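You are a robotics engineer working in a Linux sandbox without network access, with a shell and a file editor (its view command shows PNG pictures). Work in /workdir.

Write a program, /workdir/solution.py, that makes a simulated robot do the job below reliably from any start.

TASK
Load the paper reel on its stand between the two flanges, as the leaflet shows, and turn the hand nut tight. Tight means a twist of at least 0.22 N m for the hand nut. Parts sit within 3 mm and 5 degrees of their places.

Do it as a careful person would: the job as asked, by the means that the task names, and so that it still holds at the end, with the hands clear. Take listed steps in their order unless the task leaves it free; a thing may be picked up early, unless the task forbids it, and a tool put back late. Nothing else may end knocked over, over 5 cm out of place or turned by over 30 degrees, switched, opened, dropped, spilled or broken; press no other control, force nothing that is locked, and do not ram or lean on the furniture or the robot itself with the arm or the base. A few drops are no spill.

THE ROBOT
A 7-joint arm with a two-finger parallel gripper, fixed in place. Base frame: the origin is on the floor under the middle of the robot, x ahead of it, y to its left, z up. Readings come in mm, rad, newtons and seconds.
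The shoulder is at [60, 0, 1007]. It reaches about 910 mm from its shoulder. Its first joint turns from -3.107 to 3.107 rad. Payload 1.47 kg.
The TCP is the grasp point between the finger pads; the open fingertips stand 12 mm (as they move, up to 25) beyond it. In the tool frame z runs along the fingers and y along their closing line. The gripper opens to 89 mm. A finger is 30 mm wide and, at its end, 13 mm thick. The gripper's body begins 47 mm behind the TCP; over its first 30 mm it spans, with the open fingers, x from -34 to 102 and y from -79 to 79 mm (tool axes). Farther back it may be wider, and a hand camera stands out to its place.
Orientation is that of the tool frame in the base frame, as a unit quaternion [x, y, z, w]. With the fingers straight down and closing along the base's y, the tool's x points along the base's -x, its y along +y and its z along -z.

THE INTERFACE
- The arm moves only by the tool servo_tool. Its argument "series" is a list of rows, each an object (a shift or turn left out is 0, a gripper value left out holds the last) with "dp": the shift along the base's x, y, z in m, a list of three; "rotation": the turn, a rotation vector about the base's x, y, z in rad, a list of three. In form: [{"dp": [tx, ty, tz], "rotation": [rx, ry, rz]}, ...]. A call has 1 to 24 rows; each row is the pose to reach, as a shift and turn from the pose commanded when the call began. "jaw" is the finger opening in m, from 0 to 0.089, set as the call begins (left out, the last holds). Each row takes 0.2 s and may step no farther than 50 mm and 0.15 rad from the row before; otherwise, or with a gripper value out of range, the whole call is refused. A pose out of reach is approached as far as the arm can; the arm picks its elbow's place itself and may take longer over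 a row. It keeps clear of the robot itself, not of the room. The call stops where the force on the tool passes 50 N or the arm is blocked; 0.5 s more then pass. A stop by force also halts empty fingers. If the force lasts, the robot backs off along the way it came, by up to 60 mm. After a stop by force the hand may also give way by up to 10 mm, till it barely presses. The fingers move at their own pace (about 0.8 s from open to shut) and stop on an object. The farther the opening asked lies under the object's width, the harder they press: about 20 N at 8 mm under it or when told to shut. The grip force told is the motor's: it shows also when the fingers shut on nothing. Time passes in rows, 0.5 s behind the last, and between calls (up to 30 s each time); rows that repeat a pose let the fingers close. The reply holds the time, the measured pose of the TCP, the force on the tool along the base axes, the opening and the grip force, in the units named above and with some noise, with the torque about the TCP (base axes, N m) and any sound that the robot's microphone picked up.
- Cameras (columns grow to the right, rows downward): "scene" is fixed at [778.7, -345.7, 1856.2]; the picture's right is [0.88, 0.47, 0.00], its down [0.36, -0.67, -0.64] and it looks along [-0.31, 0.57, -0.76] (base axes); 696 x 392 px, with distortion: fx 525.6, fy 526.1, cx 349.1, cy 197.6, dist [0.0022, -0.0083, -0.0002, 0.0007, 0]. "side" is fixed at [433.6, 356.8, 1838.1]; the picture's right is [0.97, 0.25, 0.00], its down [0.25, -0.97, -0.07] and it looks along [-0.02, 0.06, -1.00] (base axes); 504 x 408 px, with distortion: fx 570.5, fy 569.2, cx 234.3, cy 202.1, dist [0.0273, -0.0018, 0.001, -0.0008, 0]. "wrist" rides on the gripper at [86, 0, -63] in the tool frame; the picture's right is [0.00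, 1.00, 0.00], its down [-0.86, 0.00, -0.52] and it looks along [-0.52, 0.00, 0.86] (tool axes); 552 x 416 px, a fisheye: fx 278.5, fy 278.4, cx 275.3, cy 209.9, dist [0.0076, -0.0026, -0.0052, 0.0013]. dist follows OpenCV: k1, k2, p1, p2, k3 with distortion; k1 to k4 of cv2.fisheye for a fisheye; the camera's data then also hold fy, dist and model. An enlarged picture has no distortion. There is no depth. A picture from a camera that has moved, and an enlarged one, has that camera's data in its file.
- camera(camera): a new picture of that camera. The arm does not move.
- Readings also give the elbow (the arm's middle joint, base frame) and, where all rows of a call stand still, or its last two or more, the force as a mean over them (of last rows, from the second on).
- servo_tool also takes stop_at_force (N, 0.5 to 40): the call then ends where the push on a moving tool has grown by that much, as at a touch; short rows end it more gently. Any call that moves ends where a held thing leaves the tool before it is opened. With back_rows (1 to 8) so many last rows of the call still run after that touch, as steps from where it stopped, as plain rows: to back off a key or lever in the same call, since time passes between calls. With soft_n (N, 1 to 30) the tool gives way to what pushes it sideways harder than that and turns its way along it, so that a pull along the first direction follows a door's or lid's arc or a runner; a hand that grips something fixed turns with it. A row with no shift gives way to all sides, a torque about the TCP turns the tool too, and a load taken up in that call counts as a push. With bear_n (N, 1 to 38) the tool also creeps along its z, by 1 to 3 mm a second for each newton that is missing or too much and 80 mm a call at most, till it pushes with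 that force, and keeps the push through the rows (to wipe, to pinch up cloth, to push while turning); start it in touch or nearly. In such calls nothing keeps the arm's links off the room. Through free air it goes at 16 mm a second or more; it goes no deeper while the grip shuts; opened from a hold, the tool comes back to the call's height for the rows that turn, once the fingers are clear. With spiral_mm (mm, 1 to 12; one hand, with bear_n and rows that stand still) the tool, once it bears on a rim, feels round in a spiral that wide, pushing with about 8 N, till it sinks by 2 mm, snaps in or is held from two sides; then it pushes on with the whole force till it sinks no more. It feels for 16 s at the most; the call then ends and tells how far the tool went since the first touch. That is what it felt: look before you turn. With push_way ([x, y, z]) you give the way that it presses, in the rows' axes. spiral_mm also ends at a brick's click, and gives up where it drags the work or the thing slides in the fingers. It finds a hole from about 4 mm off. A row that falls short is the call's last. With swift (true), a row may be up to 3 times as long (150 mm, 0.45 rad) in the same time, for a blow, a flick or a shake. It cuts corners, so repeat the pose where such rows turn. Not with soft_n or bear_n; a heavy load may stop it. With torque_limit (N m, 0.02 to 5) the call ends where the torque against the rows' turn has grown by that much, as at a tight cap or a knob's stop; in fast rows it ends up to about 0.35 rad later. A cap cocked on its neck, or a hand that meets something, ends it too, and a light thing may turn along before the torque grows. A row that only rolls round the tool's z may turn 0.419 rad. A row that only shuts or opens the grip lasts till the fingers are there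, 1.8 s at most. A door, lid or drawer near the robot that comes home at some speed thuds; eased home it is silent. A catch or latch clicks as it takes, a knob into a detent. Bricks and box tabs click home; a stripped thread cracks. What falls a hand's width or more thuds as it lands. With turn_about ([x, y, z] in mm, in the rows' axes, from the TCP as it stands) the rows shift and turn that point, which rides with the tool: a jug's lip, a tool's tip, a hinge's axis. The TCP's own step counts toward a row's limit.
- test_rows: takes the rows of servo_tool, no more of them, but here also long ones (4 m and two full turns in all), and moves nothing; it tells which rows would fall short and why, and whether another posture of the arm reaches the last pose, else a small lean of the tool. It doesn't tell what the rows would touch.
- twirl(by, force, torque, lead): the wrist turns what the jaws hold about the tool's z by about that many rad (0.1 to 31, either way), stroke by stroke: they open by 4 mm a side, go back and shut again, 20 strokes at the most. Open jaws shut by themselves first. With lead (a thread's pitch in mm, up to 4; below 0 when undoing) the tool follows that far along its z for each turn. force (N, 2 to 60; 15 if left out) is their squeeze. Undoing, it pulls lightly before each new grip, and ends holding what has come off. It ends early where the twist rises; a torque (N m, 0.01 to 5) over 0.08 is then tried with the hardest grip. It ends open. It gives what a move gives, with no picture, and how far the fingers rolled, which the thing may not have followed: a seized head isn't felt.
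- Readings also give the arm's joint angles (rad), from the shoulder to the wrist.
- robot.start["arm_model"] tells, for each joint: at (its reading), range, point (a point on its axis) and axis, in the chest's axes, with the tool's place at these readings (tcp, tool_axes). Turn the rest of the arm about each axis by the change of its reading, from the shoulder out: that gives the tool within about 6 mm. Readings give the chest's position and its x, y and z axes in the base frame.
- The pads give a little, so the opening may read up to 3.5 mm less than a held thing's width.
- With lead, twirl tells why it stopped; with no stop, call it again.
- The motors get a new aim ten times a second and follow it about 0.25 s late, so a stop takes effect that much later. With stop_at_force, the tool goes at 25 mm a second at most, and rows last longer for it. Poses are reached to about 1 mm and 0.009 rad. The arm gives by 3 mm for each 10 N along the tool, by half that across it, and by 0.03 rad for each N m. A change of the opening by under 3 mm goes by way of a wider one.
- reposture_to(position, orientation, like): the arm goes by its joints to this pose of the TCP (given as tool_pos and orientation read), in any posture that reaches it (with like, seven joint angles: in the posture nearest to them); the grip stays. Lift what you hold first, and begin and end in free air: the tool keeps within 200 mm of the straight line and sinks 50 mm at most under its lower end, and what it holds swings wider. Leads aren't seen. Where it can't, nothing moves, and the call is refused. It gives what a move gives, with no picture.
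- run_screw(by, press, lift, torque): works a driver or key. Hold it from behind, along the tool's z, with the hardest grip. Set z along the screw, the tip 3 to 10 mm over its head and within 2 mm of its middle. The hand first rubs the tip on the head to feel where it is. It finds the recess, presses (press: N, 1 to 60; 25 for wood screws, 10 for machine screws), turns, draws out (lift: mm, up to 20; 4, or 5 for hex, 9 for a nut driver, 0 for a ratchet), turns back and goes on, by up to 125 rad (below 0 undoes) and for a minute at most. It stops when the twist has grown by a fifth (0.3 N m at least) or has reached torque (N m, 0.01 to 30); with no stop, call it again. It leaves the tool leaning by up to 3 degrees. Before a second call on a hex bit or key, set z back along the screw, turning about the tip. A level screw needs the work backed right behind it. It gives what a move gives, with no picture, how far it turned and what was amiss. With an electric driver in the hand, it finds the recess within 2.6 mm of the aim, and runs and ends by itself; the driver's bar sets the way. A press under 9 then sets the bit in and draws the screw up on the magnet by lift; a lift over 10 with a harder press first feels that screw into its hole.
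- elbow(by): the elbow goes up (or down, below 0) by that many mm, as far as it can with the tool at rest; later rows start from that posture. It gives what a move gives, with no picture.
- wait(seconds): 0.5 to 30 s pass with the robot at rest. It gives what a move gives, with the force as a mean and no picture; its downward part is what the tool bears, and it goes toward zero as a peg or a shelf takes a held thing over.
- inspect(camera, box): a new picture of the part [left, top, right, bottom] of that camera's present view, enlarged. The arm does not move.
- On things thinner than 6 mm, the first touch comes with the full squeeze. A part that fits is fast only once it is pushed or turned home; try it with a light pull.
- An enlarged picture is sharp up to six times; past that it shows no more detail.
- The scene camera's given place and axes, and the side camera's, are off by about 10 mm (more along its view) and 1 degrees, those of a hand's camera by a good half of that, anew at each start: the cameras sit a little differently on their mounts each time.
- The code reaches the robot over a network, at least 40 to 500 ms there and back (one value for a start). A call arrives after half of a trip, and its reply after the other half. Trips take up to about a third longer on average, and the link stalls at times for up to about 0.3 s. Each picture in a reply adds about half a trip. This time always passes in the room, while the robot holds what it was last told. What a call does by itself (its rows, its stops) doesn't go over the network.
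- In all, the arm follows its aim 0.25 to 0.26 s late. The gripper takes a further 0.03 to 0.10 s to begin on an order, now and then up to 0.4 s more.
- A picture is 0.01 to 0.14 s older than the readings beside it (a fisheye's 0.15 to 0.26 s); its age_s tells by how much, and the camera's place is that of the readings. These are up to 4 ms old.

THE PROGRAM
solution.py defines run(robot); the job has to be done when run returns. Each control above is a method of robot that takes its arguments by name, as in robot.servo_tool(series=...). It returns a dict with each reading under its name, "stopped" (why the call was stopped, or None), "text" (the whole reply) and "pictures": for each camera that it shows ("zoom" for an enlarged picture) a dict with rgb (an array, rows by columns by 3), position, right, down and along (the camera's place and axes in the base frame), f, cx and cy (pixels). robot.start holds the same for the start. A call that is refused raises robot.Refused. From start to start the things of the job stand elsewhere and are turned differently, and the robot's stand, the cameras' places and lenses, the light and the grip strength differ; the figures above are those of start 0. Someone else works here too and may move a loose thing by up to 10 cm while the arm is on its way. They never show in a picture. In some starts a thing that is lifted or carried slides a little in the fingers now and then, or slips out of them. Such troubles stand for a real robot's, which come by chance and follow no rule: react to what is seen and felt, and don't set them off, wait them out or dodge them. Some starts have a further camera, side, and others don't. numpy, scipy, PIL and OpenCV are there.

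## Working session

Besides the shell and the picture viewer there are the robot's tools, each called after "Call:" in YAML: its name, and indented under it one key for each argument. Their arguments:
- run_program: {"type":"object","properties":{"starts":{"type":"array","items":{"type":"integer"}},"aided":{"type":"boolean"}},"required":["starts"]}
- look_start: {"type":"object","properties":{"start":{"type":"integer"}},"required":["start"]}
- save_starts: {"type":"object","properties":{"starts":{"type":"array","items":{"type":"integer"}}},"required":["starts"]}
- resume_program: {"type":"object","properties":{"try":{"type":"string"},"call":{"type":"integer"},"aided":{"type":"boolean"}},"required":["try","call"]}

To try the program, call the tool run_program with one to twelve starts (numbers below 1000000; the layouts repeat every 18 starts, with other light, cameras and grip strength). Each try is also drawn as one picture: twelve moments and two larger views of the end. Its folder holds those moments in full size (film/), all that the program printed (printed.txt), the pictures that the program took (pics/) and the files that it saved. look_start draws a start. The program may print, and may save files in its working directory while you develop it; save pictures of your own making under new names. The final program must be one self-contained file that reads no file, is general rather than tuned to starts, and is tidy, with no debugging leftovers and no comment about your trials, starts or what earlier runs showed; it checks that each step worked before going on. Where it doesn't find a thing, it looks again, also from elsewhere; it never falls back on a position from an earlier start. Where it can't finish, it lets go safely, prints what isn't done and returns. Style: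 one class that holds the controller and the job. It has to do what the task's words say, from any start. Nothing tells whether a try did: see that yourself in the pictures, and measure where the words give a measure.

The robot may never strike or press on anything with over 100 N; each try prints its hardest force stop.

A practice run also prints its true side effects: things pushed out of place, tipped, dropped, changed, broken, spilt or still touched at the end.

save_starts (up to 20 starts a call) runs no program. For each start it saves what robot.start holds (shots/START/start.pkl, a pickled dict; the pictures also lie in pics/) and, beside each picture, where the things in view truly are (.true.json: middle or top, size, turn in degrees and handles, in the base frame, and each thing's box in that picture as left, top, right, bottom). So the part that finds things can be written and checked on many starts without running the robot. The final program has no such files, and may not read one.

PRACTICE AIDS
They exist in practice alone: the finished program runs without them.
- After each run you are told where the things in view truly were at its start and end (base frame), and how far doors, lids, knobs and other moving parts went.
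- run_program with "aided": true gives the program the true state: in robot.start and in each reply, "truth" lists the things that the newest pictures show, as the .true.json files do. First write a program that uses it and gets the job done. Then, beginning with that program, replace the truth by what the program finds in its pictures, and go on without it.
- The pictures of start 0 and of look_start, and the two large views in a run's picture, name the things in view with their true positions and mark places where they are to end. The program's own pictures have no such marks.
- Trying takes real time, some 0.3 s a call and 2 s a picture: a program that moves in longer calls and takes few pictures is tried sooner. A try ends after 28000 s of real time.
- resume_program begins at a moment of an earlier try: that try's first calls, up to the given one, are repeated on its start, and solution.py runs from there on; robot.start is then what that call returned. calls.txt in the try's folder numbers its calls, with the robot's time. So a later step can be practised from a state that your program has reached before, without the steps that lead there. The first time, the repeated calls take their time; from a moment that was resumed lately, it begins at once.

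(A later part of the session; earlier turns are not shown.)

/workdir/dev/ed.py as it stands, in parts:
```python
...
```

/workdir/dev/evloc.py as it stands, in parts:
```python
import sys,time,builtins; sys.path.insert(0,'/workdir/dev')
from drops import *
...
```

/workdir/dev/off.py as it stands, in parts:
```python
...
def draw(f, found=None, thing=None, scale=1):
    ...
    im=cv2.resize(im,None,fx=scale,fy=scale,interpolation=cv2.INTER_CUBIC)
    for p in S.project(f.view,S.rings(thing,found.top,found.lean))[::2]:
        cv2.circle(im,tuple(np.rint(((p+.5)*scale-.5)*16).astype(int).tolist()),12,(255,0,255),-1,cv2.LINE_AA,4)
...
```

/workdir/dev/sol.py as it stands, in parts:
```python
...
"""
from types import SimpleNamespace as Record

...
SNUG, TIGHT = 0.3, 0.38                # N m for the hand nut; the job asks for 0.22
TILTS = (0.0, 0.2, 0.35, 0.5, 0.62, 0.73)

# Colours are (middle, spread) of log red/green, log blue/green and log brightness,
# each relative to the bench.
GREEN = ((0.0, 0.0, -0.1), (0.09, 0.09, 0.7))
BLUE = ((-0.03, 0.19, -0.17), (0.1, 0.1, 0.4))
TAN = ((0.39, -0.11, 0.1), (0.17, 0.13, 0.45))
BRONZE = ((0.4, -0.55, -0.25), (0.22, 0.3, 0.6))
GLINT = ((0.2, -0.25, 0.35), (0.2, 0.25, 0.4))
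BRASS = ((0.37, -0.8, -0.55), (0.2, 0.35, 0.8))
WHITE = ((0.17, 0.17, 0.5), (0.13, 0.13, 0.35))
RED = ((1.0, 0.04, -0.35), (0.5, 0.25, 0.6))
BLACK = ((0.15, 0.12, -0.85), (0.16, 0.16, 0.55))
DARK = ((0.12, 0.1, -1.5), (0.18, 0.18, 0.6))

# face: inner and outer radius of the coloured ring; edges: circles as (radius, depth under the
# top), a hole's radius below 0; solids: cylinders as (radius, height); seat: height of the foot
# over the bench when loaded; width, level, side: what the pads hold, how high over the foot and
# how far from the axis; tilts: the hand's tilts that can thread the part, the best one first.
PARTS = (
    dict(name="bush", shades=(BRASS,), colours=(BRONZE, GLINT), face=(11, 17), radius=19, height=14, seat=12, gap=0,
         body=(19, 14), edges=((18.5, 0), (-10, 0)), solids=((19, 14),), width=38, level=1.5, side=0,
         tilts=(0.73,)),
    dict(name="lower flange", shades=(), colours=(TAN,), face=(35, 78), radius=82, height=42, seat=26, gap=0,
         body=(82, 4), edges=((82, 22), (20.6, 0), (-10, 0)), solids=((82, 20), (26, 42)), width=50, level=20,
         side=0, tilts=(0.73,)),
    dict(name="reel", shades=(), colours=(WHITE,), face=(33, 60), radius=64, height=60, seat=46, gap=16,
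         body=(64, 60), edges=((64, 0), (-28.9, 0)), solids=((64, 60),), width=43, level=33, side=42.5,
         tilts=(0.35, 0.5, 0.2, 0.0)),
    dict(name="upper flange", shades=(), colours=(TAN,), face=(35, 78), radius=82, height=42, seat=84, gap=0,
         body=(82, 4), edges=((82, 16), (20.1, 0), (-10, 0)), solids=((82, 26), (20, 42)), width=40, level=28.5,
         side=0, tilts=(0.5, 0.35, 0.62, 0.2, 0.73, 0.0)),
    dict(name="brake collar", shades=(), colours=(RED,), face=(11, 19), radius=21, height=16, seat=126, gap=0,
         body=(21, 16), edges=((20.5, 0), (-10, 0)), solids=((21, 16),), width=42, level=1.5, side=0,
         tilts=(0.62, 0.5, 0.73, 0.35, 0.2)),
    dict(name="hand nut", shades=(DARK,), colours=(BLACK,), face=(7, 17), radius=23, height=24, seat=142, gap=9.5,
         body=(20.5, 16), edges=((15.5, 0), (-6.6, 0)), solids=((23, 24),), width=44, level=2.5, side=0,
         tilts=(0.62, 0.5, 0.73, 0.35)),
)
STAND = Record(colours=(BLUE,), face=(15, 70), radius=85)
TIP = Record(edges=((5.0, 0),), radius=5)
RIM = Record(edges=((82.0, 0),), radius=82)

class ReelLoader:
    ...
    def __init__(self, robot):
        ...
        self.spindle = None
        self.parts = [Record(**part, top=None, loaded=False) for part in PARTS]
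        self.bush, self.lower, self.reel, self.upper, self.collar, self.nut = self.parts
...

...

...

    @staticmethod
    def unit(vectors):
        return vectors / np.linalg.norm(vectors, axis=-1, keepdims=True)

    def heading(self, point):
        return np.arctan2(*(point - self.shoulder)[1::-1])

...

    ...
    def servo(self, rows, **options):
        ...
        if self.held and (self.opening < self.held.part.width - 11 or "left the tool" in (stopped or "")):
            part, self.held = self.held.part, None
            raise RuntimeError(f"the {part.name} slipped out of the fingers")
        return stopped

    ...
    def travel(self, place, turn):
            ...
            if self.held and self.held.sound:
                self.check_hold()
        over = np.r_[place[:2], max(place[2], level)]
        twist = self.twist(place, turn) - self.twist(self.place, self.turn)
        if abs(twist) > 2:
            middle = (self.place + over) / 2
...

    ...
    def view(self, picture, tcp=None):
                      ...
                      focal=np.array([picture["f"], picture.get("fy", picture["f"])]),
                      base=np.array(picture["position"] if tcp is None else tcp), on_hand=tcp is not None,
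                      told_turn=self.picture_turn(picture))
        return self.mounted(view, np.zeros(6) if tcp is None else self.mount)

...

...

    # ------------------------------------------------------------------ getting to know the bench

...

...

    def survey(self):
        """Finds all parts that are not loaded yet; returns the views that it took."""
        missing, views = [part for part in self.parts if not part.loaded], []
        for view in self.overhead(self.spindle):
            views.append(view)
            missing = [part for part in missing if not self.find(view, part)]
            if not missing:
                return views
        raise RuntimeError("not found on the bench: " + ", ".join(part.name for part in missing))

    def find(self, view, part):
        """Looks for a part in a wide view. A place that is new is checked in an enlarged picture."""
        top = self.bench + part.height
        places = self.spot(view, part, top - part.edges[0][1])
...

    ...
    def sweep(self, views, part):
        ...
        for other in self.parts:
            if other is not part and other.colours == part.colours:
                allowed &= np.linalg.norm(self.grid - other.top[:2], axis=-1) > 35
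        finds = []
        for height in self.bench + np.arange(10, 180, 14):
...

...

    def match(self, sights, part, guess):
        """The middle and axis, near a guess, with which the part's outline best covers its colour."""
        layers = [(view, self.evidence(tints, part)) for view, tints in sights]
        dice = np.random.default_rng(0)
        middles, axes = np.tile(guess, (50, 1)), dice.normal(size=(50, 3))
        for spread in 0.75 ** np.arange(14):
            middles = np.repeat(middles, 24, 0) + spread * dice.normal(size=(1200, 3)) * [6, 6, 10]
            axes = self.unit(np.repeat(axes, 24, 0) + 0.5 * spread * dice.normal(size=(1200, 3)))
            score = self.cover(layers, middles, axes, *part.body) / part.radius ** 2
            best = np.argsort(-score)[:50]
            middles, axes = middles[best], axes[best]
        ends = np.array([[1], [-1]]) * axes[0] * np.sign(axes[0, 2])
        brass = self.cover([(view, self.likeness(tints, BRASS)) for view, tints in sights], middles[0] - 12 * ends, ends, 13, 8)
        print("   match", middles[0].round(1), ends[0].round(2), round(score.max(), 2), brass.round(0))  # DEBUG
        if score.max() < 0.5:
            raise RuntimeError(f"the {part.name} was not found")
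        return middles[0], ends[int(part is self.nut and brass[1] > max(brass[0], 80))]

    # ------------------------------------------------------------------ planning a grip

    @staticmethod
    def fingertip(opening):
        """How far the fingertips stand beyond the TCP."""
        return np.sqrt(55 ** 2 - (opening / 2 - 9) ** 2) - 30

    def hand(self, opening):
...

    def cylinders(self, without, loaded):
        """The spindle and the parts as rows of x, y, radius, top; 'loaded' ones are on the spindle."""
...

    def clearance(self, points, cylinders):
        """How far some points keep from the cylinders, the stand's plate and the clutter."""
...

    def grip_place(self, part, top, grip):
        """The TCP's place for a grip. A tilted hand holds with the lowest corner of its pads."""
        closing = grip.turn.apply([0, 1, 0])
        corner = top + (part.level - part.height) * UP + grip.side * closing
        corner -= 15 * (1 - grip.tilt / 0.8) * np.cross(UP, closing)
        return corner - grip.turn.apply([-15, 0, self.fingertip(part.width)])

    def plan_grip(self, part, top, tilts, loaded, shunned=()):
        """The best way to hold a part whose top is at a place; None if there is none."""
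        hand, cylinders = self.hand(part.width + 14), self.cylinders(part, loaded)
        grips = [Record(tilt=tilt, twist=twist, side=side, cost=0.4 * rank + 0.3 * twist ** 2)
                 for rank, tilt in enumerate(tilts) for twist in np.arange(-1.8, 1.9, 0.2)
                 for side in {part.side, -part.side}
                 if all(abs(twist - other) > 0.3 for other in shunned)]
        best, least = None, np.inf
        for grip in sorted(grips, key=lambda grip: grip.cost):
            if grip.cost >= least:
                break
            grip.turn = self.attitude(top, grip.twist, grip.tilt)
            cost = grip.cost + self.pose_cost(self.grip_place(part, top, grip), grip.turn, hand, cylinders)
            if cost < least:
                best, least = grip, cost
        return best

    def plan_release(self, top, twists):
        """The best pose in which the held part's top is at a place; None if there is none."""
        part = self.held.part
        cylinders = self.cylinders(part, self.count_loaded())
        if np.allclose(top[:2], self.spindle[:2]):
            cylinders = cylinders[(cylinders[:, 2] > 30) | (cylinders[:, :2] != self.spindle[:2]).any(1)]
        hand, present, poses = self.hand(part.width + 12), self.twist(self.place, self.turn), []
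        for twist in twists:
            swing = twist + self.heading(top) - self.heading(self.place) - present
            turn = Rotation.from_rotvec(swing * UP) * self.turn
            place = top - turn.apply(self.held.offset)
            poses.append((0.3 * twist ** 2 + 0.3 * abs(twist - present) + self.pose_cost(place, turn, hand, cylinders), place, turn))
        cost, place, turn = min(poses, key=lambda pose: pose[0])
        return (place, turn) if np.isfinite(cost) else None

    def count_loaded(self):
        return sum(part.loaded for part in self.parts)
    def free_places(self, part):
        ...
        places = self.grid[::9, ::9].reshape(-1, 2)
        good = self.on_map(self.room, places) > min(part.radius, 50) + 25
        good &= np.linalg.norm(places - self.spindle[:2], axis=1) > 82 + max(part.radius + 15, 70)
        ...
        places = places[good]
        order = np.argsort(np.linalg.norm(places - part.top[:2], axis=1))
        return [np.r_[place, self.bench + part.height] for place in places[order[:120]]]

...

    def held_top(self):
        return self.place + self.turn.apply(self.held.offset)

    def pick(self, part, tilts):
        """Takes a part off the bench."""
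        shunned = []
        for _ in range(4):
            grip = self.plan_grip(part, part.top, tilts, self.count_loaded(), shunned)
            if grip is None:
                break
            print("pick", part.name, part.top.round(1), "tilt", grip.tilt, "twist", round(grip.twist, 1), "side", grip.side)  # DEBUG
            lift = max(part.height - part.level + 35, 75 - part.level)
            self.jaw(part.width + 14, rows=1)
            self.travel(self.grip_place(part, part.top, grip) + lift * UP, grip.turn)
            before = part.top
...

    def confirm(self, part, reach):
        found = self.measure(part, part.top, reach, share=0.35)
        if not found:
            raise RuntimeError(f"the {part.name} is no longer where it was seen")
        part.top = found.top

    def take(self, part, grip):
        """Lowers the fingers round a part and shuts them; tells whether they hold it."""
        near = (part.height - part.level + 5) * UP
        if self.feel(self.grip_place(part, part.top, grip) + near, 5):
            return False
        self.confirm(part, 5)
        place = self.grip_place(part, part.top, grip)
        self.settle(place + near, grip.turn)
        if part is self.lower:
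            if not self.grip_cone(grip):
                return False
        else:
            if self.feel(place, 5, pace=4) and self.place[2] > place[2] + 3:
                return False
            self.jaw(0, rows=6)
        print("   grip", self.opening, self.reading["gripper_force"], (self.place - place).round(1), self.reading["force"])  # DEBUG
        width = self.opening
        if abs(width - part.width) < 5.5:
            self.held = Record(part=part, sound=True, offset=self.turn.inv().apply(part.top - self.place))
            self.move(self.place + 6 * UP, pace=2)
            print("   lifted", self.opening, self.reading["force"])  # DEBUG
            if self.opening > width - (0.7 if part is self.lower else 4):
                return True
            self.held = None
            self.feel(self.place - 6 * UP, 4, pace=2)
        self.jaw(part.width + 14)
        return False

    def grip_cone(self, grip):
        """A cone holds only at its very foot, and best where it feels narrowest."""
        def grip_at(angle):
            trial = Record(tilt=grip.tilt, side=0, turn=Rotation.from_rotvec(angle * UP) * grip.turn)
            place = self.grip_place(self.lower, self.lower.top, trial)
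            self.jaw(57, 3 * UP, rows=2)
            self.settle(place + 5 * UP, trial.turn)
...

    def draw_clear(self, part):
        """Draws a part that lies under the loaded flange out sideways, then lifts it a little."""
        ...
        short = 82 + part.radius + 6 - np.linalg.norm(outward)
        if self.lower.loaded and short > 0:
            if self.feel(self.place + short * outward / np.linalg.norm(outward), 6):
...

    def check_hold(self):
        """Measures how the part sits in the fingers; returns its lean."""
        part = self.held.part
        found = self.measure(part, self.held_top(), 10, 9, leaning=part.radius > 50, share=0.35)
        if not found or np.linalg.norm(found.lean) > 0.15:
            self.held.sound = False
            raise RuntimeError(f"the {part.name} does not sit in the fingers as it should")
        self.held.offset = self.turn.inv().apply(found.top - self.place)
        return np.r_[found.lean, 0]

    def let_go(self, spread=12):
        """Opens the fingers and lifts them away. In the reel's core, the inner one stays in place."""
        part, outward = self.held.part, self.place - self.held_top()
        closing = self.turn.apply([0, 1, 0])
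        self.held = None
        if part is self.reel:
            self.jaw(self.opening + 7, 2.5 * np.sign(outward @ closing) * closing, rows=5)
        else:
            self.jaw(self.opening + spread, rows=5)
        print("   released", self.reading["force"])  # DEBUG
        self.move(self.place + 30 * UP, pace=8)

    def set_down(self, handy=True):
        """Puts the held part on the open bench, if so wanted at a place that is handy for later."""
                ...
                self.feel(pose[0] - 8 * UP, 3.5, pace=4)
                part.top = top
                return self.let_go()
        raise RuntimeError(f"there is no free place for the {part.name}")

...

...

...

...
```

View /tmp/s.png

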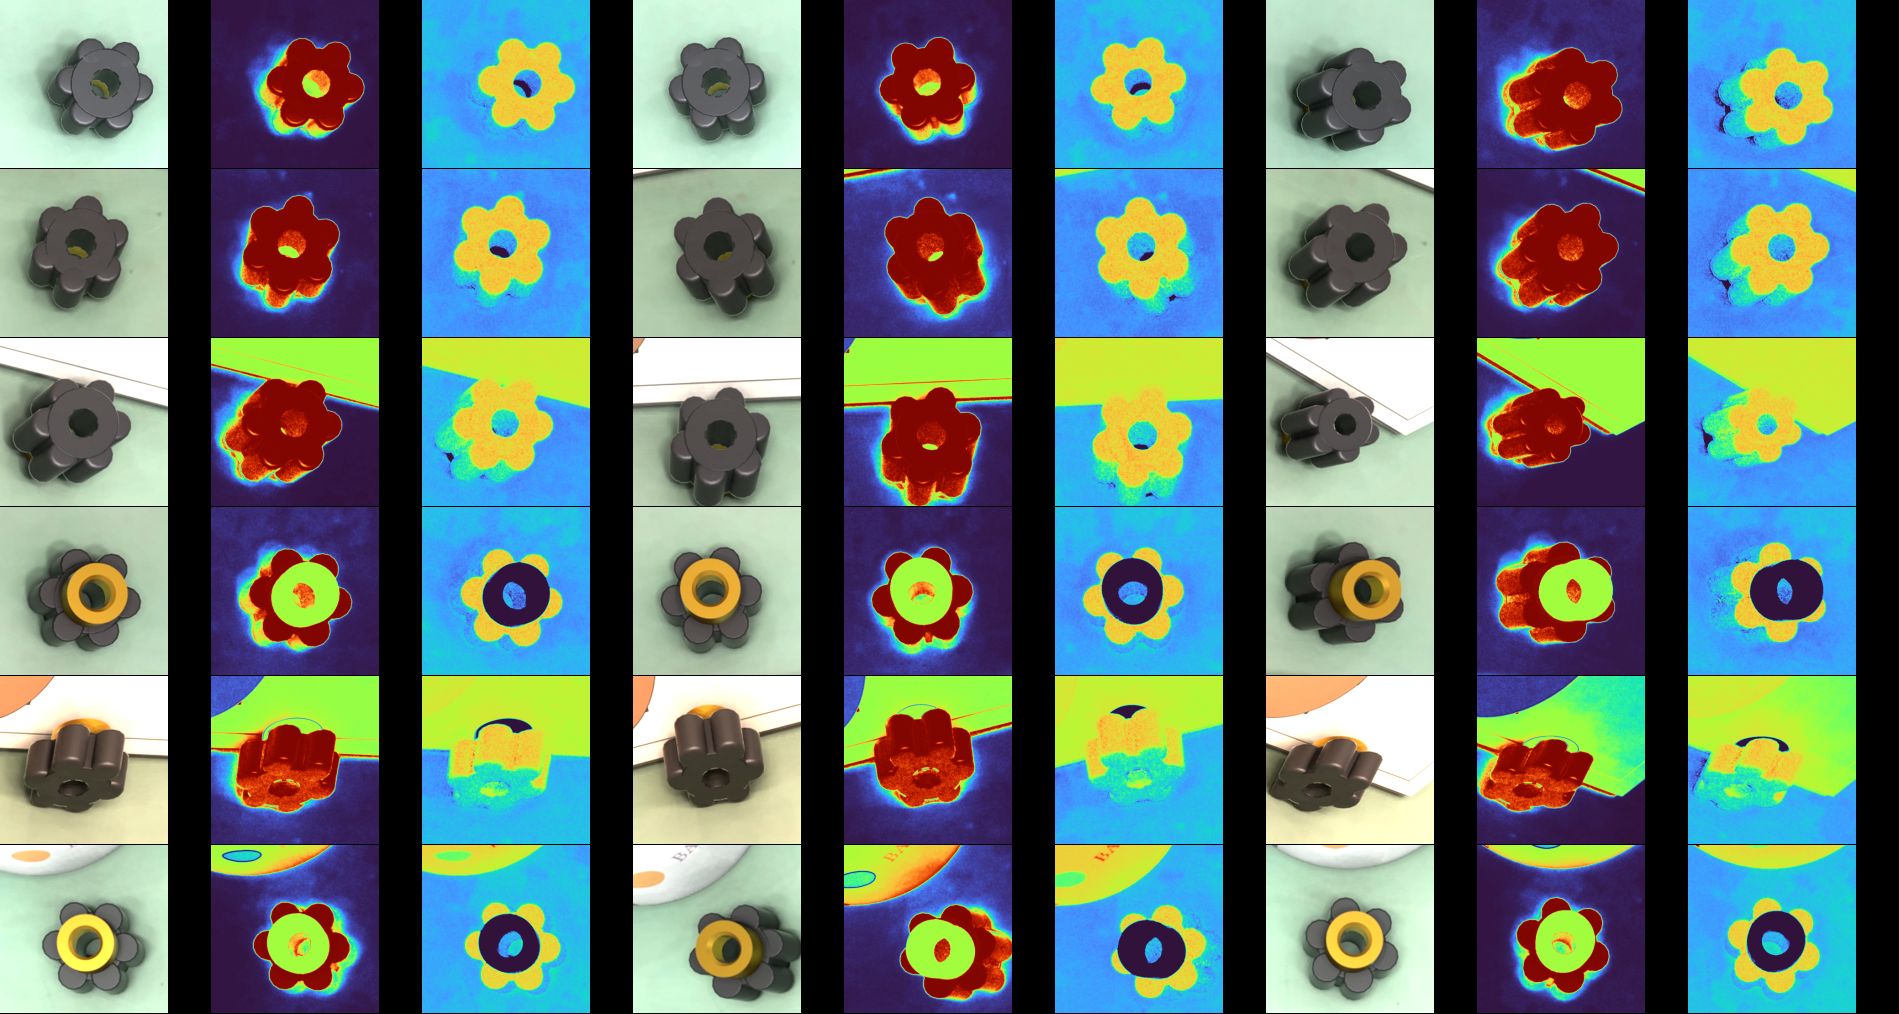

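```bash
cd /workdir; cat > /tmp/e.py <<'E'
import sys; sys.path.insert(0,'/workdir/dev')
from ed import *
between('''    def match(''','''    # ------------------------------------------------------------------ planning a grip''','''    def match(self, sights, part, guess):
        """The middle and axis, near a guess, with which the part's outline best covers its colour.

        Flat poses are the likeliest. Only the nut's brass boss tells one end from the other.
        """
        body = [(view, self.evidence(tints, part)) for view, tints in sights]
        brass = [(view, self.likeness(tints, BRASS)) for view, tints in sights]
        dice = np.random.default_rng(0)
        middles, axes = np.tile(guess, (50, 1)), dice.normal(size=(50, 3))
        for spread in 0.75 ** np.arange(14):
            middles = np.repeat(middles, 24, 0) + spread * dice.normal(size=(1200, 3)) * [6, 6, 10]
            axes = self.unit(np.repeat(axes, 24, 0) + 0.5 * spread * dice.normal(size=(1200, 3)))
            axes[::6] *= -1
            axes[1::24] = UP
            score = self.cover(body, middles, axes, *part.body) / part.radius ** 2 + 0.05 * axes[:, 2]
            if part is self.nut:
                score += self.cover(brass, middles - 12 * axes, axes, 12, 8) / 250 + 0.25 * (axes[:, 2] == 1)
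            best = np.argsort(-score)[:50]
            middles, axes = middles[best], axes[best]
        print("   match", middles[0].round(1), axes[0].round(2), round(score.max(), 2), "")  # DEBUG
        if score.max() < 0.7:
            raise RuntimeError(f"the {part.name} was not found")
        return middles[0], axes[0]

''')
rep('body=(20.5, 16)','body=(21.5, 16)')
rep('shades=(DARK,)','shades=(DARK, BRASS)')
save()
E
python3 /tmp/e.py; time python3 dev/evloc.py match nut flange reel collar
```

```text
026_start0  brake collar  err [-0.   0.1  0.2] tilt 2/0 q 3.41 
026_start1  brake collar  err [-0.9 -0.4 -0.4] tilt 3/0 q 3.34 
026_start10 brake collar  err [ 0.9 -0.9 -0.4] tilt 5/0 q 3.69 
026_start13 brake collar  err [-0.3  0.3  0.6] tilt 19/20 q 3.52 
026_start15 brake collar  err [-0.3  0.3 -0.2] tilt 90/90 q 2.55 
026_start17 brake collar  err [-0.2 -0.3  0.3] tilt 33/33 q 3.91 
026_start2  brake collar  err [-0.1  0.3 -0.2] tilt 25/21 q 3.39 
026_start3  brake collar  err [-0.1  0.8 -0.4] tilt 5/0 q 3.95 
026_start6  brake collar  err [ 0.7  1.  -1. ] tilt 90/90 q 2.73 
026_start7  brake collar  err [ 0.2 -0.2 -1.1] tilt 3/0 q 3.23 
026_start8  brake collar  err [ 1.1 -0.8  0.1] tilt 89/90 q 3.1 
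026_start0  hand nut      err [ 1.2 -0.3 -4.1] tilt 0/0 q 3.23 
026_start0  hand nut      err [-1.5  2.7  3. ] tilt 0/0 q 3.11 
026_start0  hand nut      err [-0.6  1.2 -4. ] tilt 0/0 q 2.86 
026_start1  hand nut      err [-0.  -0.1 -2.9] tilt 0/0 q 3.68 
026_start1  hand nut      err [-0.5  0.6  1.7] tilt 173/180 q 5.89 
026_start10 hand nut      err [ 0.9 -0.7 -4. ] tilt 0/17 q 3.24 
026_start15 hand nut      err [-0.3  1.7  0.8] tilt 87/90 q 2.53 
026_start17 hand nut      err [ 0.5 -0.6  0.7] tilt 90/90 q 2.37 
026_start2  hand nut      err [0.1 0.6 2.4] tilt 175/180 q 4.78 
026_start3  hand nut      err [3.7 4.  0.1] tilt 74/90 q 4.45 
026_start5  hand nut      err [1.3 0.6 2.9] tilt 173/180 q 5.42 
026_start6  hand nut      err [ 0.2 -0.2  0.6] tilt 176/180 q 4.27 
026_start7  hand nut      err [-0.3  1.4  0.1] tilt 0/0 q 5.28 
026_start7  hand nut      err [ 1.   0.4 -0.3] tilt 176/180 q 4.82 
026_start8  hand nut      err [ 2.   0.5 -2. ] tilt 0/0 q 3.56 
026_start8  hand nut      err [ 1.4 -0.6  1.3] tilt 173/180 q 5.5 
026_start10 lower flange  err [ 1.2 -1.2  1.3] tilt 1/0 q 3.04 
026_start15 lower flange  err [0.9 1.3 1. ] tilt 2/0 q 3.01 
026_start3  lower flange  err [0.5 0.6 1.2] tilt 3/0 q 2.41 
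026_start6  lower flange  err [0.8 0.1 1.4] tilt 1/0 q 3.21 
026_start17 reel          err [0.3 0.4 0.2] tilt 1/0 q 3.06 
026_start8  reel          err [1.3 0.1 0.9] tilt 3/0 q 3.8 
026_start0  upper flange  err [-1.5  0.6  0.9] tilt 1/0 q 2.69 
026_start1  upper flange  err [-0.7  0.3  0.8] tilt 2/0 q 2.58 
026_start2  upper flange  err [0.2 1.3 1.2] tilt 2/0 q 2.96 
026_start5  upper flange  err [-0.2  0.4  0.4] tilt 1/0 q 2.55 
026_start7  upper flange  err [-0.6  0.3  1.1] tilt 2/0 q 2.76 
real	0m35.197s
user	0m57.455s
sys	0m5.826s
```

```bash
cd /workdir; time python3 dev/evloc.py sweep nut bush reel lower | cut -c1-90
```

```text
026_start0  bush          tilt 0 sweep 0.57 err [-1.  3.  3.]
026_start1  bush          tilt 180 sweep 0.58 err [1. 0. 3.]
026_start10 bush          tilt 0 sweep 0.72 err [-3. -1.  3.]
026_start13 bush          tilt 180 sweep 0.70 err [-139.  190.   17.]
026_start15 bush          tilt 0 sweep 0.77 err [2. 2. 3.]
026_start17 bush          tilt 0 sweep 0.64 err [0. 2. 3.]
026_start2  bush          tilt 0 sweep 0.75 err [2. 2. 4.]
026_start3  bush          tilt 0 sweep 0.75 err [2. 1. 3.]
026_start5  bush          tilt 0 sweep 0.71 err [-1.  1.  3.]
026_start6  bush          tilt 90 sweep 0.76 err [-166.  194.  -20.]
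026_start7  bush          tilt 0 sweep 0.73 err [333. -17.  17.]
026_start8  bush          tilt 180 sweep 0.64 err [3. 1. 3.]
026_start0  hand nut      tilt 0 sweep 0.89 err [ 2.  2. -2.]
026_start0  hand nut      tilt 0 sweep 0.78 err [-4.  5. 12.]
026_start0  hand nut      tilt 0 sweep 0.89 err [-1.  3. -0.]
026_start1  hand nut      tilt 0 sweep 0.90 err [ 1.  3. -2.]
026_start1  hand nut      tilt 180 sweep 0.72 err [ 0.  3. -2.]
026_start10 hand nut      tilt 17 sweep 0.86 err [ 1.  4. -5.]
026_start15 hand nut      tilt 90 sweep 0.73 err [233. -71. -10.]
026_start17 hand nut      tilt 90 sweep 0.50 err [ -3.   1. -10.]
026_start2  hand nut      tilt 180 sweep 0.68 err [-1.  3. -1.]
026_start3  hand nut      tilt 90 sweep 0.74 err [  6.   5. -10.]
026_start5  hand nut      tilt 180 sweep 0.68 err [ 1.  1. -2.]
026_start6  hand nut      tilt 180 sweep 0.64 err [ 1.  2. -2.]
026_start7  hand nut      tilt 0 sweep 0.94 err [ 3.  3. -2.]
026_start7  hand nut      tilt 180 sweep 0.69 err [-0.  2. -2.]
026_start8  hand nut      tilt 0 sweep 0.93 err [ 2.  3. -2.]
026_start8  hand nut      tilt 180 sweep 0.72 err [ 283. -467.   -2.]
026_start10 lower flange  tilt 0 sweep 0.79 err [7. 1. 3.]
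026_start15 lower flange  tilt 0 sweep 0.75 err [ 2. -2. 17.]
026_start3  lower flange  tilt 0 sweep 0.61 err [ 9.  0. 17.]
026_start6  lower flange  tilt 0 sweep 0.79 err [ 8.  6. 17.]
026_start17 reel          tilt 0 sweep 0.63 err [ 1. -8. 50.]
026_start8  reel          tilt 0 sweep 0.66 err [ 2. -9. 50.]
real	2m8.044s
user	3m27.598s
sys	0m18.411s
```

```bash
cd /workdir; cat > /tmp/e.py <<'E'
import sys; sys.path.insert(0,'/workdir/dev')
from ed import *
# ---- parts table
between('''# Colours are (middle''','''STAND = Record''','''# Colours are (middle, spread) of log red/green, log blue/green and log brightness,
# each relative to the bench.
GREEN = ((0.0, 0.0, -0.1), (0.09, 0.09, 0.7))
BLUE = ((-0.03, 0.19, -0.17), (0.1, 0.1, 0.4))
TAN = ((0.39, -0.11, 0.1), (0.17, 0.13, 0.45))
BRONZE = ((0.4, -0.55, -0.25), (0.22, 0.3, 0.6))
GLINT = ((0.2, -0.25, 0.35), (0.2, 0.25, 0.4))
BRASS = ((0.37, -0.8, -0.55), (0.2, 0.35, 0.8))
WHITE = ((0.17, 0.17, 0.5), (0.13, 0.13, 0.35))
RED = ((1.0, 0.04, -0.35), (0.5, 0.25, 0.6))
BLACK = ((0.15, 0.12, -0.85), (0.16, 0.16, 0.55))
DARK = ((0.12, 0.1, -1.5), (0.18, 0.18, 0.6))

# colours: of the upper face, which is a ring with the radii 'face'; shades: of the other sides
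# body: radius and thickness of the coloured disc; solids: cylinders as (radius, height)
# edges: circles as (radius, depth under the top), a hole's radius below 0
# seat: height of the foot over the bench when loaded; gap: how far above it the hand must stop
# width, level, side: what the pads hold, how high over the foot and how far from the axis
# tilts: the hand's tilts that can thread the part, the best one first
PARTS = (
    dict(name="bush", radius=19, height=14, colours=(BRONZE, GLINT), face=(11, 17), shades=(BRASS,),
         body=(19, 14), solids=((19, 14),), edges=((18.5, 0), (-10, 0)),
         seat=12, gap=0, width=38, level=1.5, side=0, tilts=(0.73,)),
    dict(name="lower flange", radius=82, height=42, colours=(TAN,), face=(35, 78), shades=(),
         body=(82, 4), solids=((82, 20), (26, 42)), edges=((82, 22), (20.6, 0), (-10, 0)),
         seat=26, gap=0, width=50, level=20, side=0, tilts=(0.73,)),
    dict(name="reel", radius=64, height=60, colours=(WHITE,), face=(33, 60), shades=(),
         body=(64, 60), solids=((64, 60),), edges=((64, 0), (-28.9, 0)),
         seat=46, gap=16, width=43, level=33, side=42.5, tilts=(0.35, 0.5, 0.2, 0.0)),
    dict(name="upper flange", radius=82, height=42, colours=(TAN,), face=(35, 78), shades=(),
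         body=(82, 4), solids=((82, 26), (20, 42)), edges=((82, 16), (20.1, 0), (-10, 0)),
         seat=84, gap=0, width=40, level=28.5, side=0, tilts=(0.5, 0.35, 0.62, 0.2, 0.73, 0.0)),
    dict(name="brake collar", radius=21, height=16, colours=(RED,), face=(11, 19), shades=(),
         body=(21, 16), solids=((21, 16),), edges=((20.5, 0), (-10, 0)),
         seat=126, gap=0, width=42, level=1.5, side=0, tilts=(0.0, 0.2, 0.35, 0.5, 0.62, 0.73)),
    dict(name="hand nut", radius=23, height=24, colours=(BLACK,), face=(7, 17), shades=(DARK, BRASS),
         body=(21.5, 16), solids=((23, 24),), edges=((15.5, 0), (-6.6, 0)),
         seat=142, gap=9.5, width=44, level=2.5, side=0, tilts=(0.35, 0.2, 0.5, 0.62, 0.73, 0.0)),
)
''')
rep('TILTS = (0.0, 0.2, 0.35, 0.5, 0.62, 0.73)\n','''TILTS = (0.35, 0.2, 0.5, 0.0, 0.62, 0.73)  # the hand's tilts for shifting a part on the bench
BACK, FORTH = -0.6, 0.85               # how far the hand can tilt close over the bench
''')
rep('from types import','from itertools import product\nfrom types import')
rep('top=None, loaded=False)','top=None, axis=UP, astray=False, loaded=False)')
rep('''            part, self.held = self.held.part, None
''','''            part, self.held = self.held.part, None
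            part.astray = True
''')
rep('''    def heading(self, point):''','''    @staticmethod
    def tipped(axis):
        """The least turn that takes the vertical to an axis."""
        return Rotation.from_quat([-axis[1], axis[0], 0, np.linalg.norm(axis) + axis[2]])

    def heading(self, point):''')
# ---- edge fit by axis
between('''    @staticmethod
    def rings(''','''    # ------------------------------------------------------------------ getting to know''','''    def rings(self, thing, top, axis=UP):
        angle = np.linspace(0, 2 * np.pi, 72, endpoint=False)
        points = [np.column_stack([abs(radius) * np.cos(angle), radius * np.sin(angle), np.full(72, -depth)])
                  for radius, depth in thing.edges]
        return top + self.tipped(axis).apply(np.vstack(points))

    def outline(self, view, thing, top, axis):
        """The thing's edges in a picture, and the directions that lead off its upper faces."""
        pixels = self.project(view, self.rings(thing, top, axis)).reshape(len(thing.edges), -1, 2)
        along = (np.roll(pixels, -1, 1) - np.roll(pixels, 1, 1)).reshape(-1, 2)
        return pixels.reshape(-1, 2), self.unit(along[:, ::-1] * [-1, 1])

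    def search(self, view, logs, thing, guess, reach, rise, axis):
        """The place near a guess where most of the thing's edges lie along edges of the picture."""
        scale = view.focal[0] / np.linalg.norm(guess - view.place)
        step = max(reach / 18, 1.5 / scale)
        blur = max(1.0, 0.55 * step * scale)
        down, right = np.gradient(cv2.GaussianBlur(logs, (0, 0), blur), axis=(0, 1))
        grain = np.dstack([(right ** 2 - down ** 2).sum(-1), 2 * (right * down).sum(-1)])
        grain /= np.linalg.norm(grain, axis=-1, keepdims=True) + (0.05 / blur) ** 2
        steps = np.arange(-reach, reach + step / 2, step)
        shifts = np.stack(np.meshgrid(steps, steps, 0.0), -1).reshape(-1, 3)
        sight = (view.place - guess) / (view.place - guess)[2]
        finds = []
        for lift in np.linspace(-rise, rise, 1 + 2 * int(np.ceil(rise / 3))):
            middle = guess + lift * sight
            across = self.outline(view, thing, middle, axis)[1]
            wanted = np.column_stack([across[:, 0] ** 2 - across[:, 1] ** 2, 2 * across.prod(1)])
            pixels = self.project(view, self.rings(thing, middle, axis) + shifts[:, None])
            score = (self.sample(grain, pixels) * wanted).sum(-1).mean(-1)
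            finds.append((score.max(), middle + shifts[score.argmax()]))
        return max(finds, key=lambda find: find[0])[1], blur

    def fit(self, view, thing, guess, reach, rise=0.0, axis=None):
        """Fits the thing's circular edges within reach (sideways) and rise (in height) of a guess.

        Gives the middle of its top, its axis, and the share of its edges that were found there.
        The axis stays upright unless a guess is given for it.
        """
        logs = np.log(view.rgb.astype(np.float32) + 12)
        slant = np.zeros(2) if axis is None else axis[:2] / axis[2]
        top, blur = self.search(view, logs, thing, guess, reach, rise, [*slant, 1])
        logs = cv2.GaussianBlur(logs, (0, 0), 0.9)
        pose, expected = np.r_[top, slant], np.r_[guess, slant]
        stiffness = np.r_[0, 0, 0.05 if rise else 100, [1e4 if axis is None else 1] * 2]
        for window in (2 * blur + 3, blur + 3, 3, 2):
            pixels, across = self.outline(view, thing, pose[:3], [*pose[3:], 1])
            offsets = np.arange(-window - 0.75, window + 0.8, 0.25)
            profile = self.sample(logs, pixels[:, None] + offsets[:, None] * across[:, None])
            slope = np.linalg.norm(profile[:, 6:] - profile[:, :-6], axis=-1)
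            inner = slope[:, 1:-1]
            peaks = (inner >= slope[:, :-2]) & (inner > slope[:, 2:])
            peaks &= inner > np.maximum(0.05, 0.35 * slope.max(1, keepdims=True))
            found, edges = peaks.any(1), pixels + offsets[4:-4][peaks.argmax(1), None] * across

            def gaps(trial):
                return ((self.project(view, self.rings(thing, trial[:3], [*trial[3:], 1])) - edges) * across).sum(1)

            def misfit(trial):
                gap = gaps(trial) * found * 4 / window
                return np.r_[np.sign(gap) * np.sqrt(np.log1p(gap ** 2)), (trial - expected) * stiffness]

            pose = least_squares(misfit, pose, x_scale=[1, 1, 1, 0.02, 0.02], max_nfev=12).x
        return Record(top=pose[:3], axis=self.unit(np.r_[pose[3:], 1]), share=np.mean(found & (np.abs(gaps(pose)) < 1)))

    def measure(self, thing, guess, reach, rise=0.0, axis=None, share=0.55):
        """Fits the thing in a new enlarged picture; None if it is not there."""
        found = self.fit(self.zoom(guess, thing.radius + reach + 4), thing, guess, reach, rise, axis)
        print("   measure", getattr(thing, "name", ""), (found.top - guess).round(2), found.axis[:2].round(3), round(found.share, 2))  # DEBUG
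        return found if found.share >= share else None

''')
# ---- survey
between('''    def survey(self):''','''    def find(self, view, part):''','''    def survey(self):
        """Finds the parts that are not loaded yet; returns the views that it took."""
        missing, views = [part for part in self.parts if not part.loaded], []
        for view in self.overhead(self.spindle):
            views.append(view)
            missing = [part for part in missing if not self.find(view, part)]
            if not missing:
                return views
        for part in missing:
            part.astray = part.top is not None
        raise RuntimeError("not found flat on the bench: " + ", ".join(part.name for part in missing))

''')
rep('''            if other is not part and other.colours == part.colours:
                allowed &= np.linalg.norm(self.grid - other.top[:2], axis=-1) > 35
''','''            if other is not part and (not other.loaded or other.colours == part.colours):
                allowed &= np.linalg.norm(self.grid - other.top[:2], axis=-1) > 28
''')
rep('''    # ------------------------------------------------------------------ planning a grip
''','''    def locate(self, part):
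        """The middle of a part's coloured body and its axis, however and wherever it lies."""
        guess, sights = self.sweep(list(self.overhead(self.spindle)), part), []
        for whole in self.overhead(self.spindle):
            self.chart(whole, self.bench)
            view = self.zoom(guess, 1.3 * part.radius + 22)
            sights.append((view, self.tints(view) - whole.bench))
        return self.match(sights, part, guess)

    # ------------------------------------------------------------------ planning a grip
''')
rep('''on_hand=tcp is not None,
''','''on_hand=tcp is not None,
                      bench=np.zeros(3, np.float32),
''')
# ---- planning
between('''    def cylinders(self''','''    def clearance(''','''    def is_on_spindle(self, top):
        return np.linalg.norm((top - self.spindle)[:2]) < 6

    def cylinders(self, moved, top, loaded):
        """What the hand must miss with a part at a place, as rows of x, y, radius and top.

        The first 'loaded' parts count as on the spindle. A part's tilts keep the hand off its own axis.
        """
        rows = [(*self.spindle[:2], 8, self.spindle[2])]
        rows += [(*(self.spindle[:2] + side * self.plate_axes[:, 0]), 16, self.bench + 16) for side in (-72, 72)]
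        for index, part in enumerate(self.parts):
            if part is not moved:
                middle, foot = (self.spindle, part.seat) if index < loaded else (part.top, 0)
                rows += [(*middle[:2], radius, self.bench + foot + height) for radius, height in part.solids]
        rows = np.array(rows)
        return rows[(rows[:, 2] > 30) | (rows[:, :2] != self.spindle[:2]).any(1) | (not self.is_on_spindle(top))]

''')
between('''    def grip_place(self''','''    def count_loaded(self)''','''    def grip_place(self, part, top, grip):
        """The TCP's place for a grip. A tilted hand holds with the lowest corner of its pads."""
        closing, corner = grip.turn.apply([0, 1, 0]), -15 if grip.tilt >= 0 else 15
        point = top + (grip.level - part.height) * part.axis + grip.side * closing
        point += corner * (1 - abs(grip.tilt) / 0.8) * np.cross(part.axis, closing)
        return point - grip.turn.apply([corner, 0, self.fingertip(part.width)])

    def best_grip(self, part, top, grips, loaded):
        """The best of some ways to hold a part whose top is at a place; None if none is possible."""
        hand, cylinders = self.hand(part.width + 14), self.cylinders(part, top, loaded)
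        best, least = None, np.inf
        for grip in sorted(grips, key=lambda grip: grip.cost):
            if grip.cost >= least:
                break
            grip.turn = self.tipped(part.axis) * self.attitude(top, grip.twist, grip.tilt)
            cost = grip.cost + self.pose_cost(self.grip_place(part, top, grip), grip.turn, hand, cylinders)
            if cost < least:
                best, least = grip, cost
        return best

    def plan_grip(self, part, top, tilts, loaded, shunned=()):
        grips = [Record(tilt=tilt, twist=twist, side=side, level=part.level, cost=0.4 * rank + 0.3 * twist ** 2)
                 for rank, tilt in enumerate(tilts) for twist in np.arange(-1.8, 1.9, 0.2)
                 for side in {part.side, -part.side}
                 if all(abs(twist - other) > 0.3 for other in shunned)]
        return self.best_grip(part, top, grips, loaded)

    def plan_release(self, top, twists):
        """The best pose in which the held part stands with its top at a place; None if there is none."""
        part, upright = self.held.part, self.upright()
        hand, cylinders = self.hand(part.width + 12), self.cylinders(part, top, self.count_loaded())
        present, poses = self.twist(self.place, upright), []
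        for twist in twists:
            swing = twist + self.heading(top) - self.heading(self.place) - present
            turn = Rotation.from_rotvec(swing * UP) * upright
            place = top - turn.apply(self.held.offset)
            cost = 0.3 * twist ** 2 + 0.3 * abs(twist - present) + self.pose_cost(place, turn, hand, cylinders)
            poses.append((cost, place, turn))
        cost, place, turn = min(poses, key=lambda pose: pose[0])
        return (place, turn) if np.isfinite(cost) else None

''')
rep('self.on_map(self.room, places) > min(part.radius, 50) + 25','self.on_map(self.room, places) > 70')
rep('''        order = np.argsort(np.linalg.norm(places - part.top[:2], axis=1))
''','''        far = np.maximum(np.linalg.norm(places - self.shoulder[:2], axis=1) - 480, 0)
        order = np.argsort(np.linalg.norm(places - part.top[:2], axis=1) + 2 * far * part.astray)
''')
# ---- handling
between('''    def held_top(self):''','''    def pick(self''','''    def held_top(self):
        return self.place + self.turn.apply(self.held.offset)

    def upright(self):
        """The hand's attitude that stands the held part upright."""
        axis = self.turn.apply(self.held.axis)
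        return self.turn if np.hypot(*axis[:2]) < 0.01 else self.tipped(axis).inv() * self.turn

    def hold(self, part, top, axis, sound):
        """Notes how a part sits in the hand. A sound hold can be checked by the camera."""
        back = self.turn.inv()
        self.held = Record(part=part, offset=back.apply(top - self.place), axis=back.apply(axis), sound=sound)

''')
rep('''        """Takes a part off the bench."""''','''        """Takes up a part that lies about flat."""''')
between('''    def confirm(self, part, reach):''','''    def draw_clear(self''','''    def confirm(self, part, reach):
        """Measures a part anew; for one that has fallen, also its height and axis."""
        found = self.measure(part, part.top, reach, *((9, part.axis) if part.astray else ()), share=0.35)
        if not found:
            raise RuntimeError(f"the {part.name} is no longer where it was seen")
        part.top, part.axis = found.top, found.axis

    def take(self, part, grip):
        """Lowers the fingers round a part and shuts them; tells whether they hold it."""
        near = (part.height - part.level + 5) * part.axis
        if self.feel(self.grip_place(part, part.top, grip) + near, 5):
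            return False
        self.confirm(part, 5)
        grip.turn = self.tipped(part.axis) * self.attitude(part.top, grip.twist, grip.tilt)
        place = self.grip_place(part, part.top, grip)
        self.settle(place + near, grip.turn)
        if part is self.lower:
            if not self.grip_cone(grip):
                return False
        else:
            if self.feel(place, 5, pace=4) and self.place[2] > place[2] + 3:
                return False
            self.jaw(0, rows=6)
        print("   grip", self.opening, self.reading["gripper_force"], (self.place - place).round(1), self.reading["force"])  # DEBUG
        width = self.opening
        if abs(width - part.width) < 5.5:
            self.hold(part, part.top, part.axis, sound=True)
            self.move(self.place + 6 * UP, pace=2)
            print("   lifted", self.opening, self.reading["force"])  # DEBUG
            if self.opening > width - (0.7 if part is self.lower else 4):
                part.axis = UP
                return True
            self.held = None
            self.feel(self.place - 6 * UP, 4, pace=2)
        self.jaw(part.width + 14)
        return False

    def grip_cone(self, grip):
        """A cone holds only at its very foot, and best where it feels narrowest."""
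        def grip_at(angle):
            trial = Record(**{**vars(grip), "turn": Rotation.from_rotvec(angle * axis) * grip.turn})
            place = self.grip_place(self.lower, self.lower.top, trial)
            self.jaw(57, 3 * axis, rows=2)
            self.settle(place + 5 * axis, trial.turn)
            if not self.feel(place - 5 * axis, 2.5, pace=1.5) or self.place[2] > place[2] + 4:
                return np.inf
            self.jaw(0, rows=5)
            print("   cone", round(angle, 2), self.opening, (self.place - place).round(1))  # DEBUG
            return self.opening

        axis, angles = self.lower.axis, (-0.17, -0.06, 0.06, 0.17)
        if self.feel(self.grip_place(self.lower, self.lower.top, grip) + 6 * axis, 4):
            return False
        widths = [grip_at(angle) for angle in angles]
        best = int(np.argmin(widths))
        return np.isfinite(widths[best] if best == len(angles) - 1 else grip_at(angles[best]))

''')
rep('''        if self.lower.loaded and short > 0:''','''        if self.lower.loaded and short > 0 and self.held_top()[2] - part.height < self.bench + 35:''')
between('''    def check_hold(self):''','''    def set_down(self''','''    def check_hold(self):
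        """Measures how the part sits in the fingers."""
        part, axis = self.held.part, self.turn.apply(self.held.axis)
        found = self.measure(part, self.held_top(), 10, 9, axis if part.radius > 50 else None, share=0.35)
        if not found or np.linalg.norm(found.axis - axis) > 0.15:
            self.held.sound, part.astray = False, True
            raise RuntimeError(f"the {part.name} does not sit in the fingers as it should")
        self.hold(part, found.top, found.axis if part.radius > 50 else axis, sound=True)

    def let_go(self):
        """Opens the fingers and lifts them away. In the reel's core, the inner one stays in place."""
        part, closing = self.held.part, self.turn.apply([0, 1, 0])
        part.top, self.held = self.held_top(), None
        if part is self.reel:
            self.jaw(self.opening + 7, 2.5 * np.sign((self.place - part.top) @ closing) * closing, rows=5)
        else:
            self.jaw(self.opening + (16 if part is self.nut else 12), rows=5)
        print("   released", self.reading["force"])  # DEBUG
        self.move(self.place + 30 * UP, pace=8)

''')
rep('''                part.top = top
                return self.let_go()
''','''                self.let_go()
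                part.top = top
                return
''')
rep('self.pick(other, (0.35, 0.2, 0.5, 0.0, 0.62, 0.73))','self.pick(other, TILTS)')
rep('''    def thread(self, part):''','''    def turn_up(self, part, middle, axis):
        """Grips a small part across its rim, however it lies, and turns it as far upright as the hand can."""
        radius, thickness = part.body
        top = middle + (part.height - radius * np.hypot(*axis[:2]) - thickness / 2 * abs(axis[2])) * UP
        grips = []
        for twist, tilt, level in product(np.arange(-1.8, 1.9, 0.1), (BACK, -0.3, 0, 0.3, 0.6, FORTH), (3, 7)):
            closing = self.attitude(top, twist).apply([0, 1, 0])
            lean = np.arctan2(np.cross(axis, UP) @ closing, axis[2])
            goal = np.clip(tilt + lean, BACK, FORTH)
            rest = max(abs(tilt + lean - goal) - (0.15 if part is self.nut else 0.6), 0)
            cost = 12 * abs(axis @ closing) + 4 * rest + 0.3 * (twist ** 2 + tilt ** 2 + goal ** 2) + level / 8
            grips.append(Record(twist=twist, tilt=tilt, level=level, side=0, goal=goal, cost=cost))
        grip = self.best_grip(part, top, grips, self.count_loaded())
        if grip is None:
            raise RuntimeError(f"the hand cannot get at the {part.name}")
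        print("turn up", part.name, middle.round(0), axis.round(2), "twist", round(grip.twist, 1), "tilt", grip.tilt, "goal", round(grip.goal, 2), grip.level)  # DEBUG
        place = self.grip_place(part, top, grip)
        self.jaw(part.width + 16, rows=1)
        self.travel(place + 70 * UP, grip.turn)
        if self.feel(place, 4) and self.place[2] > place[2] + 8:
            raise RuntimeError(f"the fingers do not get round the {part.name}")
        self.jaw(0, rows=6)
        print("   grip", self.opening, (self.place - place).round(1))  # DEBUG
        if abs(self.opening - part.width) > 6:
            raise RuntimeError(f"the fingers have missed the {part.name}")
        up = (grip.turn * self.attitude(top, grip.twist, grip.goal).inv()).apply(UP)
        self.hold(part, middle + (part.height - 8) * up, up, sound=False)
        self.move(self.place + 6 * UP, pace=2)
        self.draw_clear(part)

    def rescue(self, part):
        """Gets a part that has fallen back flat on the bench, unless it has fallen where it belongs."""
        is_next = part is self.parts[self.count_loaded()]
        if is_next and self.is_seated(part):
            part.top, part.axis, part.astray = self.seat(part), UP, False
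            return
        for _ in range(6):
            middle, axis = self.locate(part)
            part.top, part.axis = middle + (part.edges[0][1] + part.body[1] / 2) * axis, UP
            raised = part.top[2] - part.height - self.bench
            if axis[2] > 0.99 and abs(raised) < (3 if part.radius > 50 else 6):
                part.top[2] -= raised
                part.astray = False
            elif axis[2] > 0.99 and is_next and part is self.nut and self.is_on_spindle(part.top):
                part.astray = False
            elif part.radius < 50 and not self.is_on_spindle(middle):
                self.turn_up(part, middle, axis)
            elif axis[2] > 0.75:
                part.axis = axis
                self.pick(part, part.tilts if part is self.lower or self.is_on_spindle(middle) else TILTS)
            else:
                raise RuntimeError(f"the {part.name} stands on its edge")
            if not part.astray:
                return
            self.set_down()
        raise RuntimeError(f"the {part.name} does not come to lie flat")

    def seat(self, part):
        """Where the part's top is when it is loaded."""
        return np.r_[self.spindle[:2], self.bench + part.seat + part.height]

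    def thread(self, part):''')
rep('''        seat = np.r_[self.spindle[:2], self.bench + part.seat + part.height]
        pose = self.plan_release''','''        seat = self.seat(part)
        pose = self.plan_release''')
rep('''        seat = np.r_[self.spindle[:2], self.bench + part.seat + part.height]
        turn, sights''','''        seat = self.seat(part)
        turn, sights''')
rep('''            lean = self.check_hold()
            turn = Rotation.from_rotvec(-lean if np.linalg.norm(lean) > 0.01 else 0 * UP) * self.turn
            aside = self.aside(part)
            self.settle(over + aside - turn.apply(self.held.offset), turn, pace=10)
''','''            self.check_hold()
            turn = self.upright()
            self.settle(over + self.aside(part) - turn.apply(self.held.offset), turn, pace=10)
''')
between('''        turn = self.attitude(self.spindle)
        start =''','''        self.settle(place + 22 * UP, turn)''','''        turn = self.attitude(self.spindle)
        place = np.r_[self.spindle[:2], self.nut.top[2] - 16 + self.fingertip(self.nut.width)]
        self.jaw(62, rows=1)
        self.travel(place + 35 * UP, turn)
''')
between('''    def load(self, part):''','''    def recover(self):''','''    def load(self, part):
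        for other in self.parts:
            if other.astray:
                self.rescue(other)
        if not self.is_on_spindle(part.top):
            self.survey()
            self.make_room(part)
            self.pick(part, part.tilts)
            self.thread(part)
            self.let_go()
        part.astray = True
        if part is self.nut:
            self.tighten()
        if not self.is_seated(part):
            raise RuntimeError(f"the {part.name} is not on its seat")
        part.astray, part.loaded = False, True

''')
rep('for _ in range(5):\n            try:','for _ in range(8):\n            try:')
save()
E
python3 /tmp/e.py; sed -i 's/found.lean))\[::2\]/found.axis))[::2]/' dev/off.py; grep -n "lean\b\|leaning" dev/sol.py; wc -l dev/sol.py
```

```text
909:            lean = np.arctan2(np.cross(axis, UP) @ closing, axis[2])
910:            goal = np.clip(tilt + lean, BACK, FORTH)
911:            rest = max(abs(tilt + lean - goal) - (0.15 if part is self.nut else 0.6), 0)
1089 dev/sol.py
```

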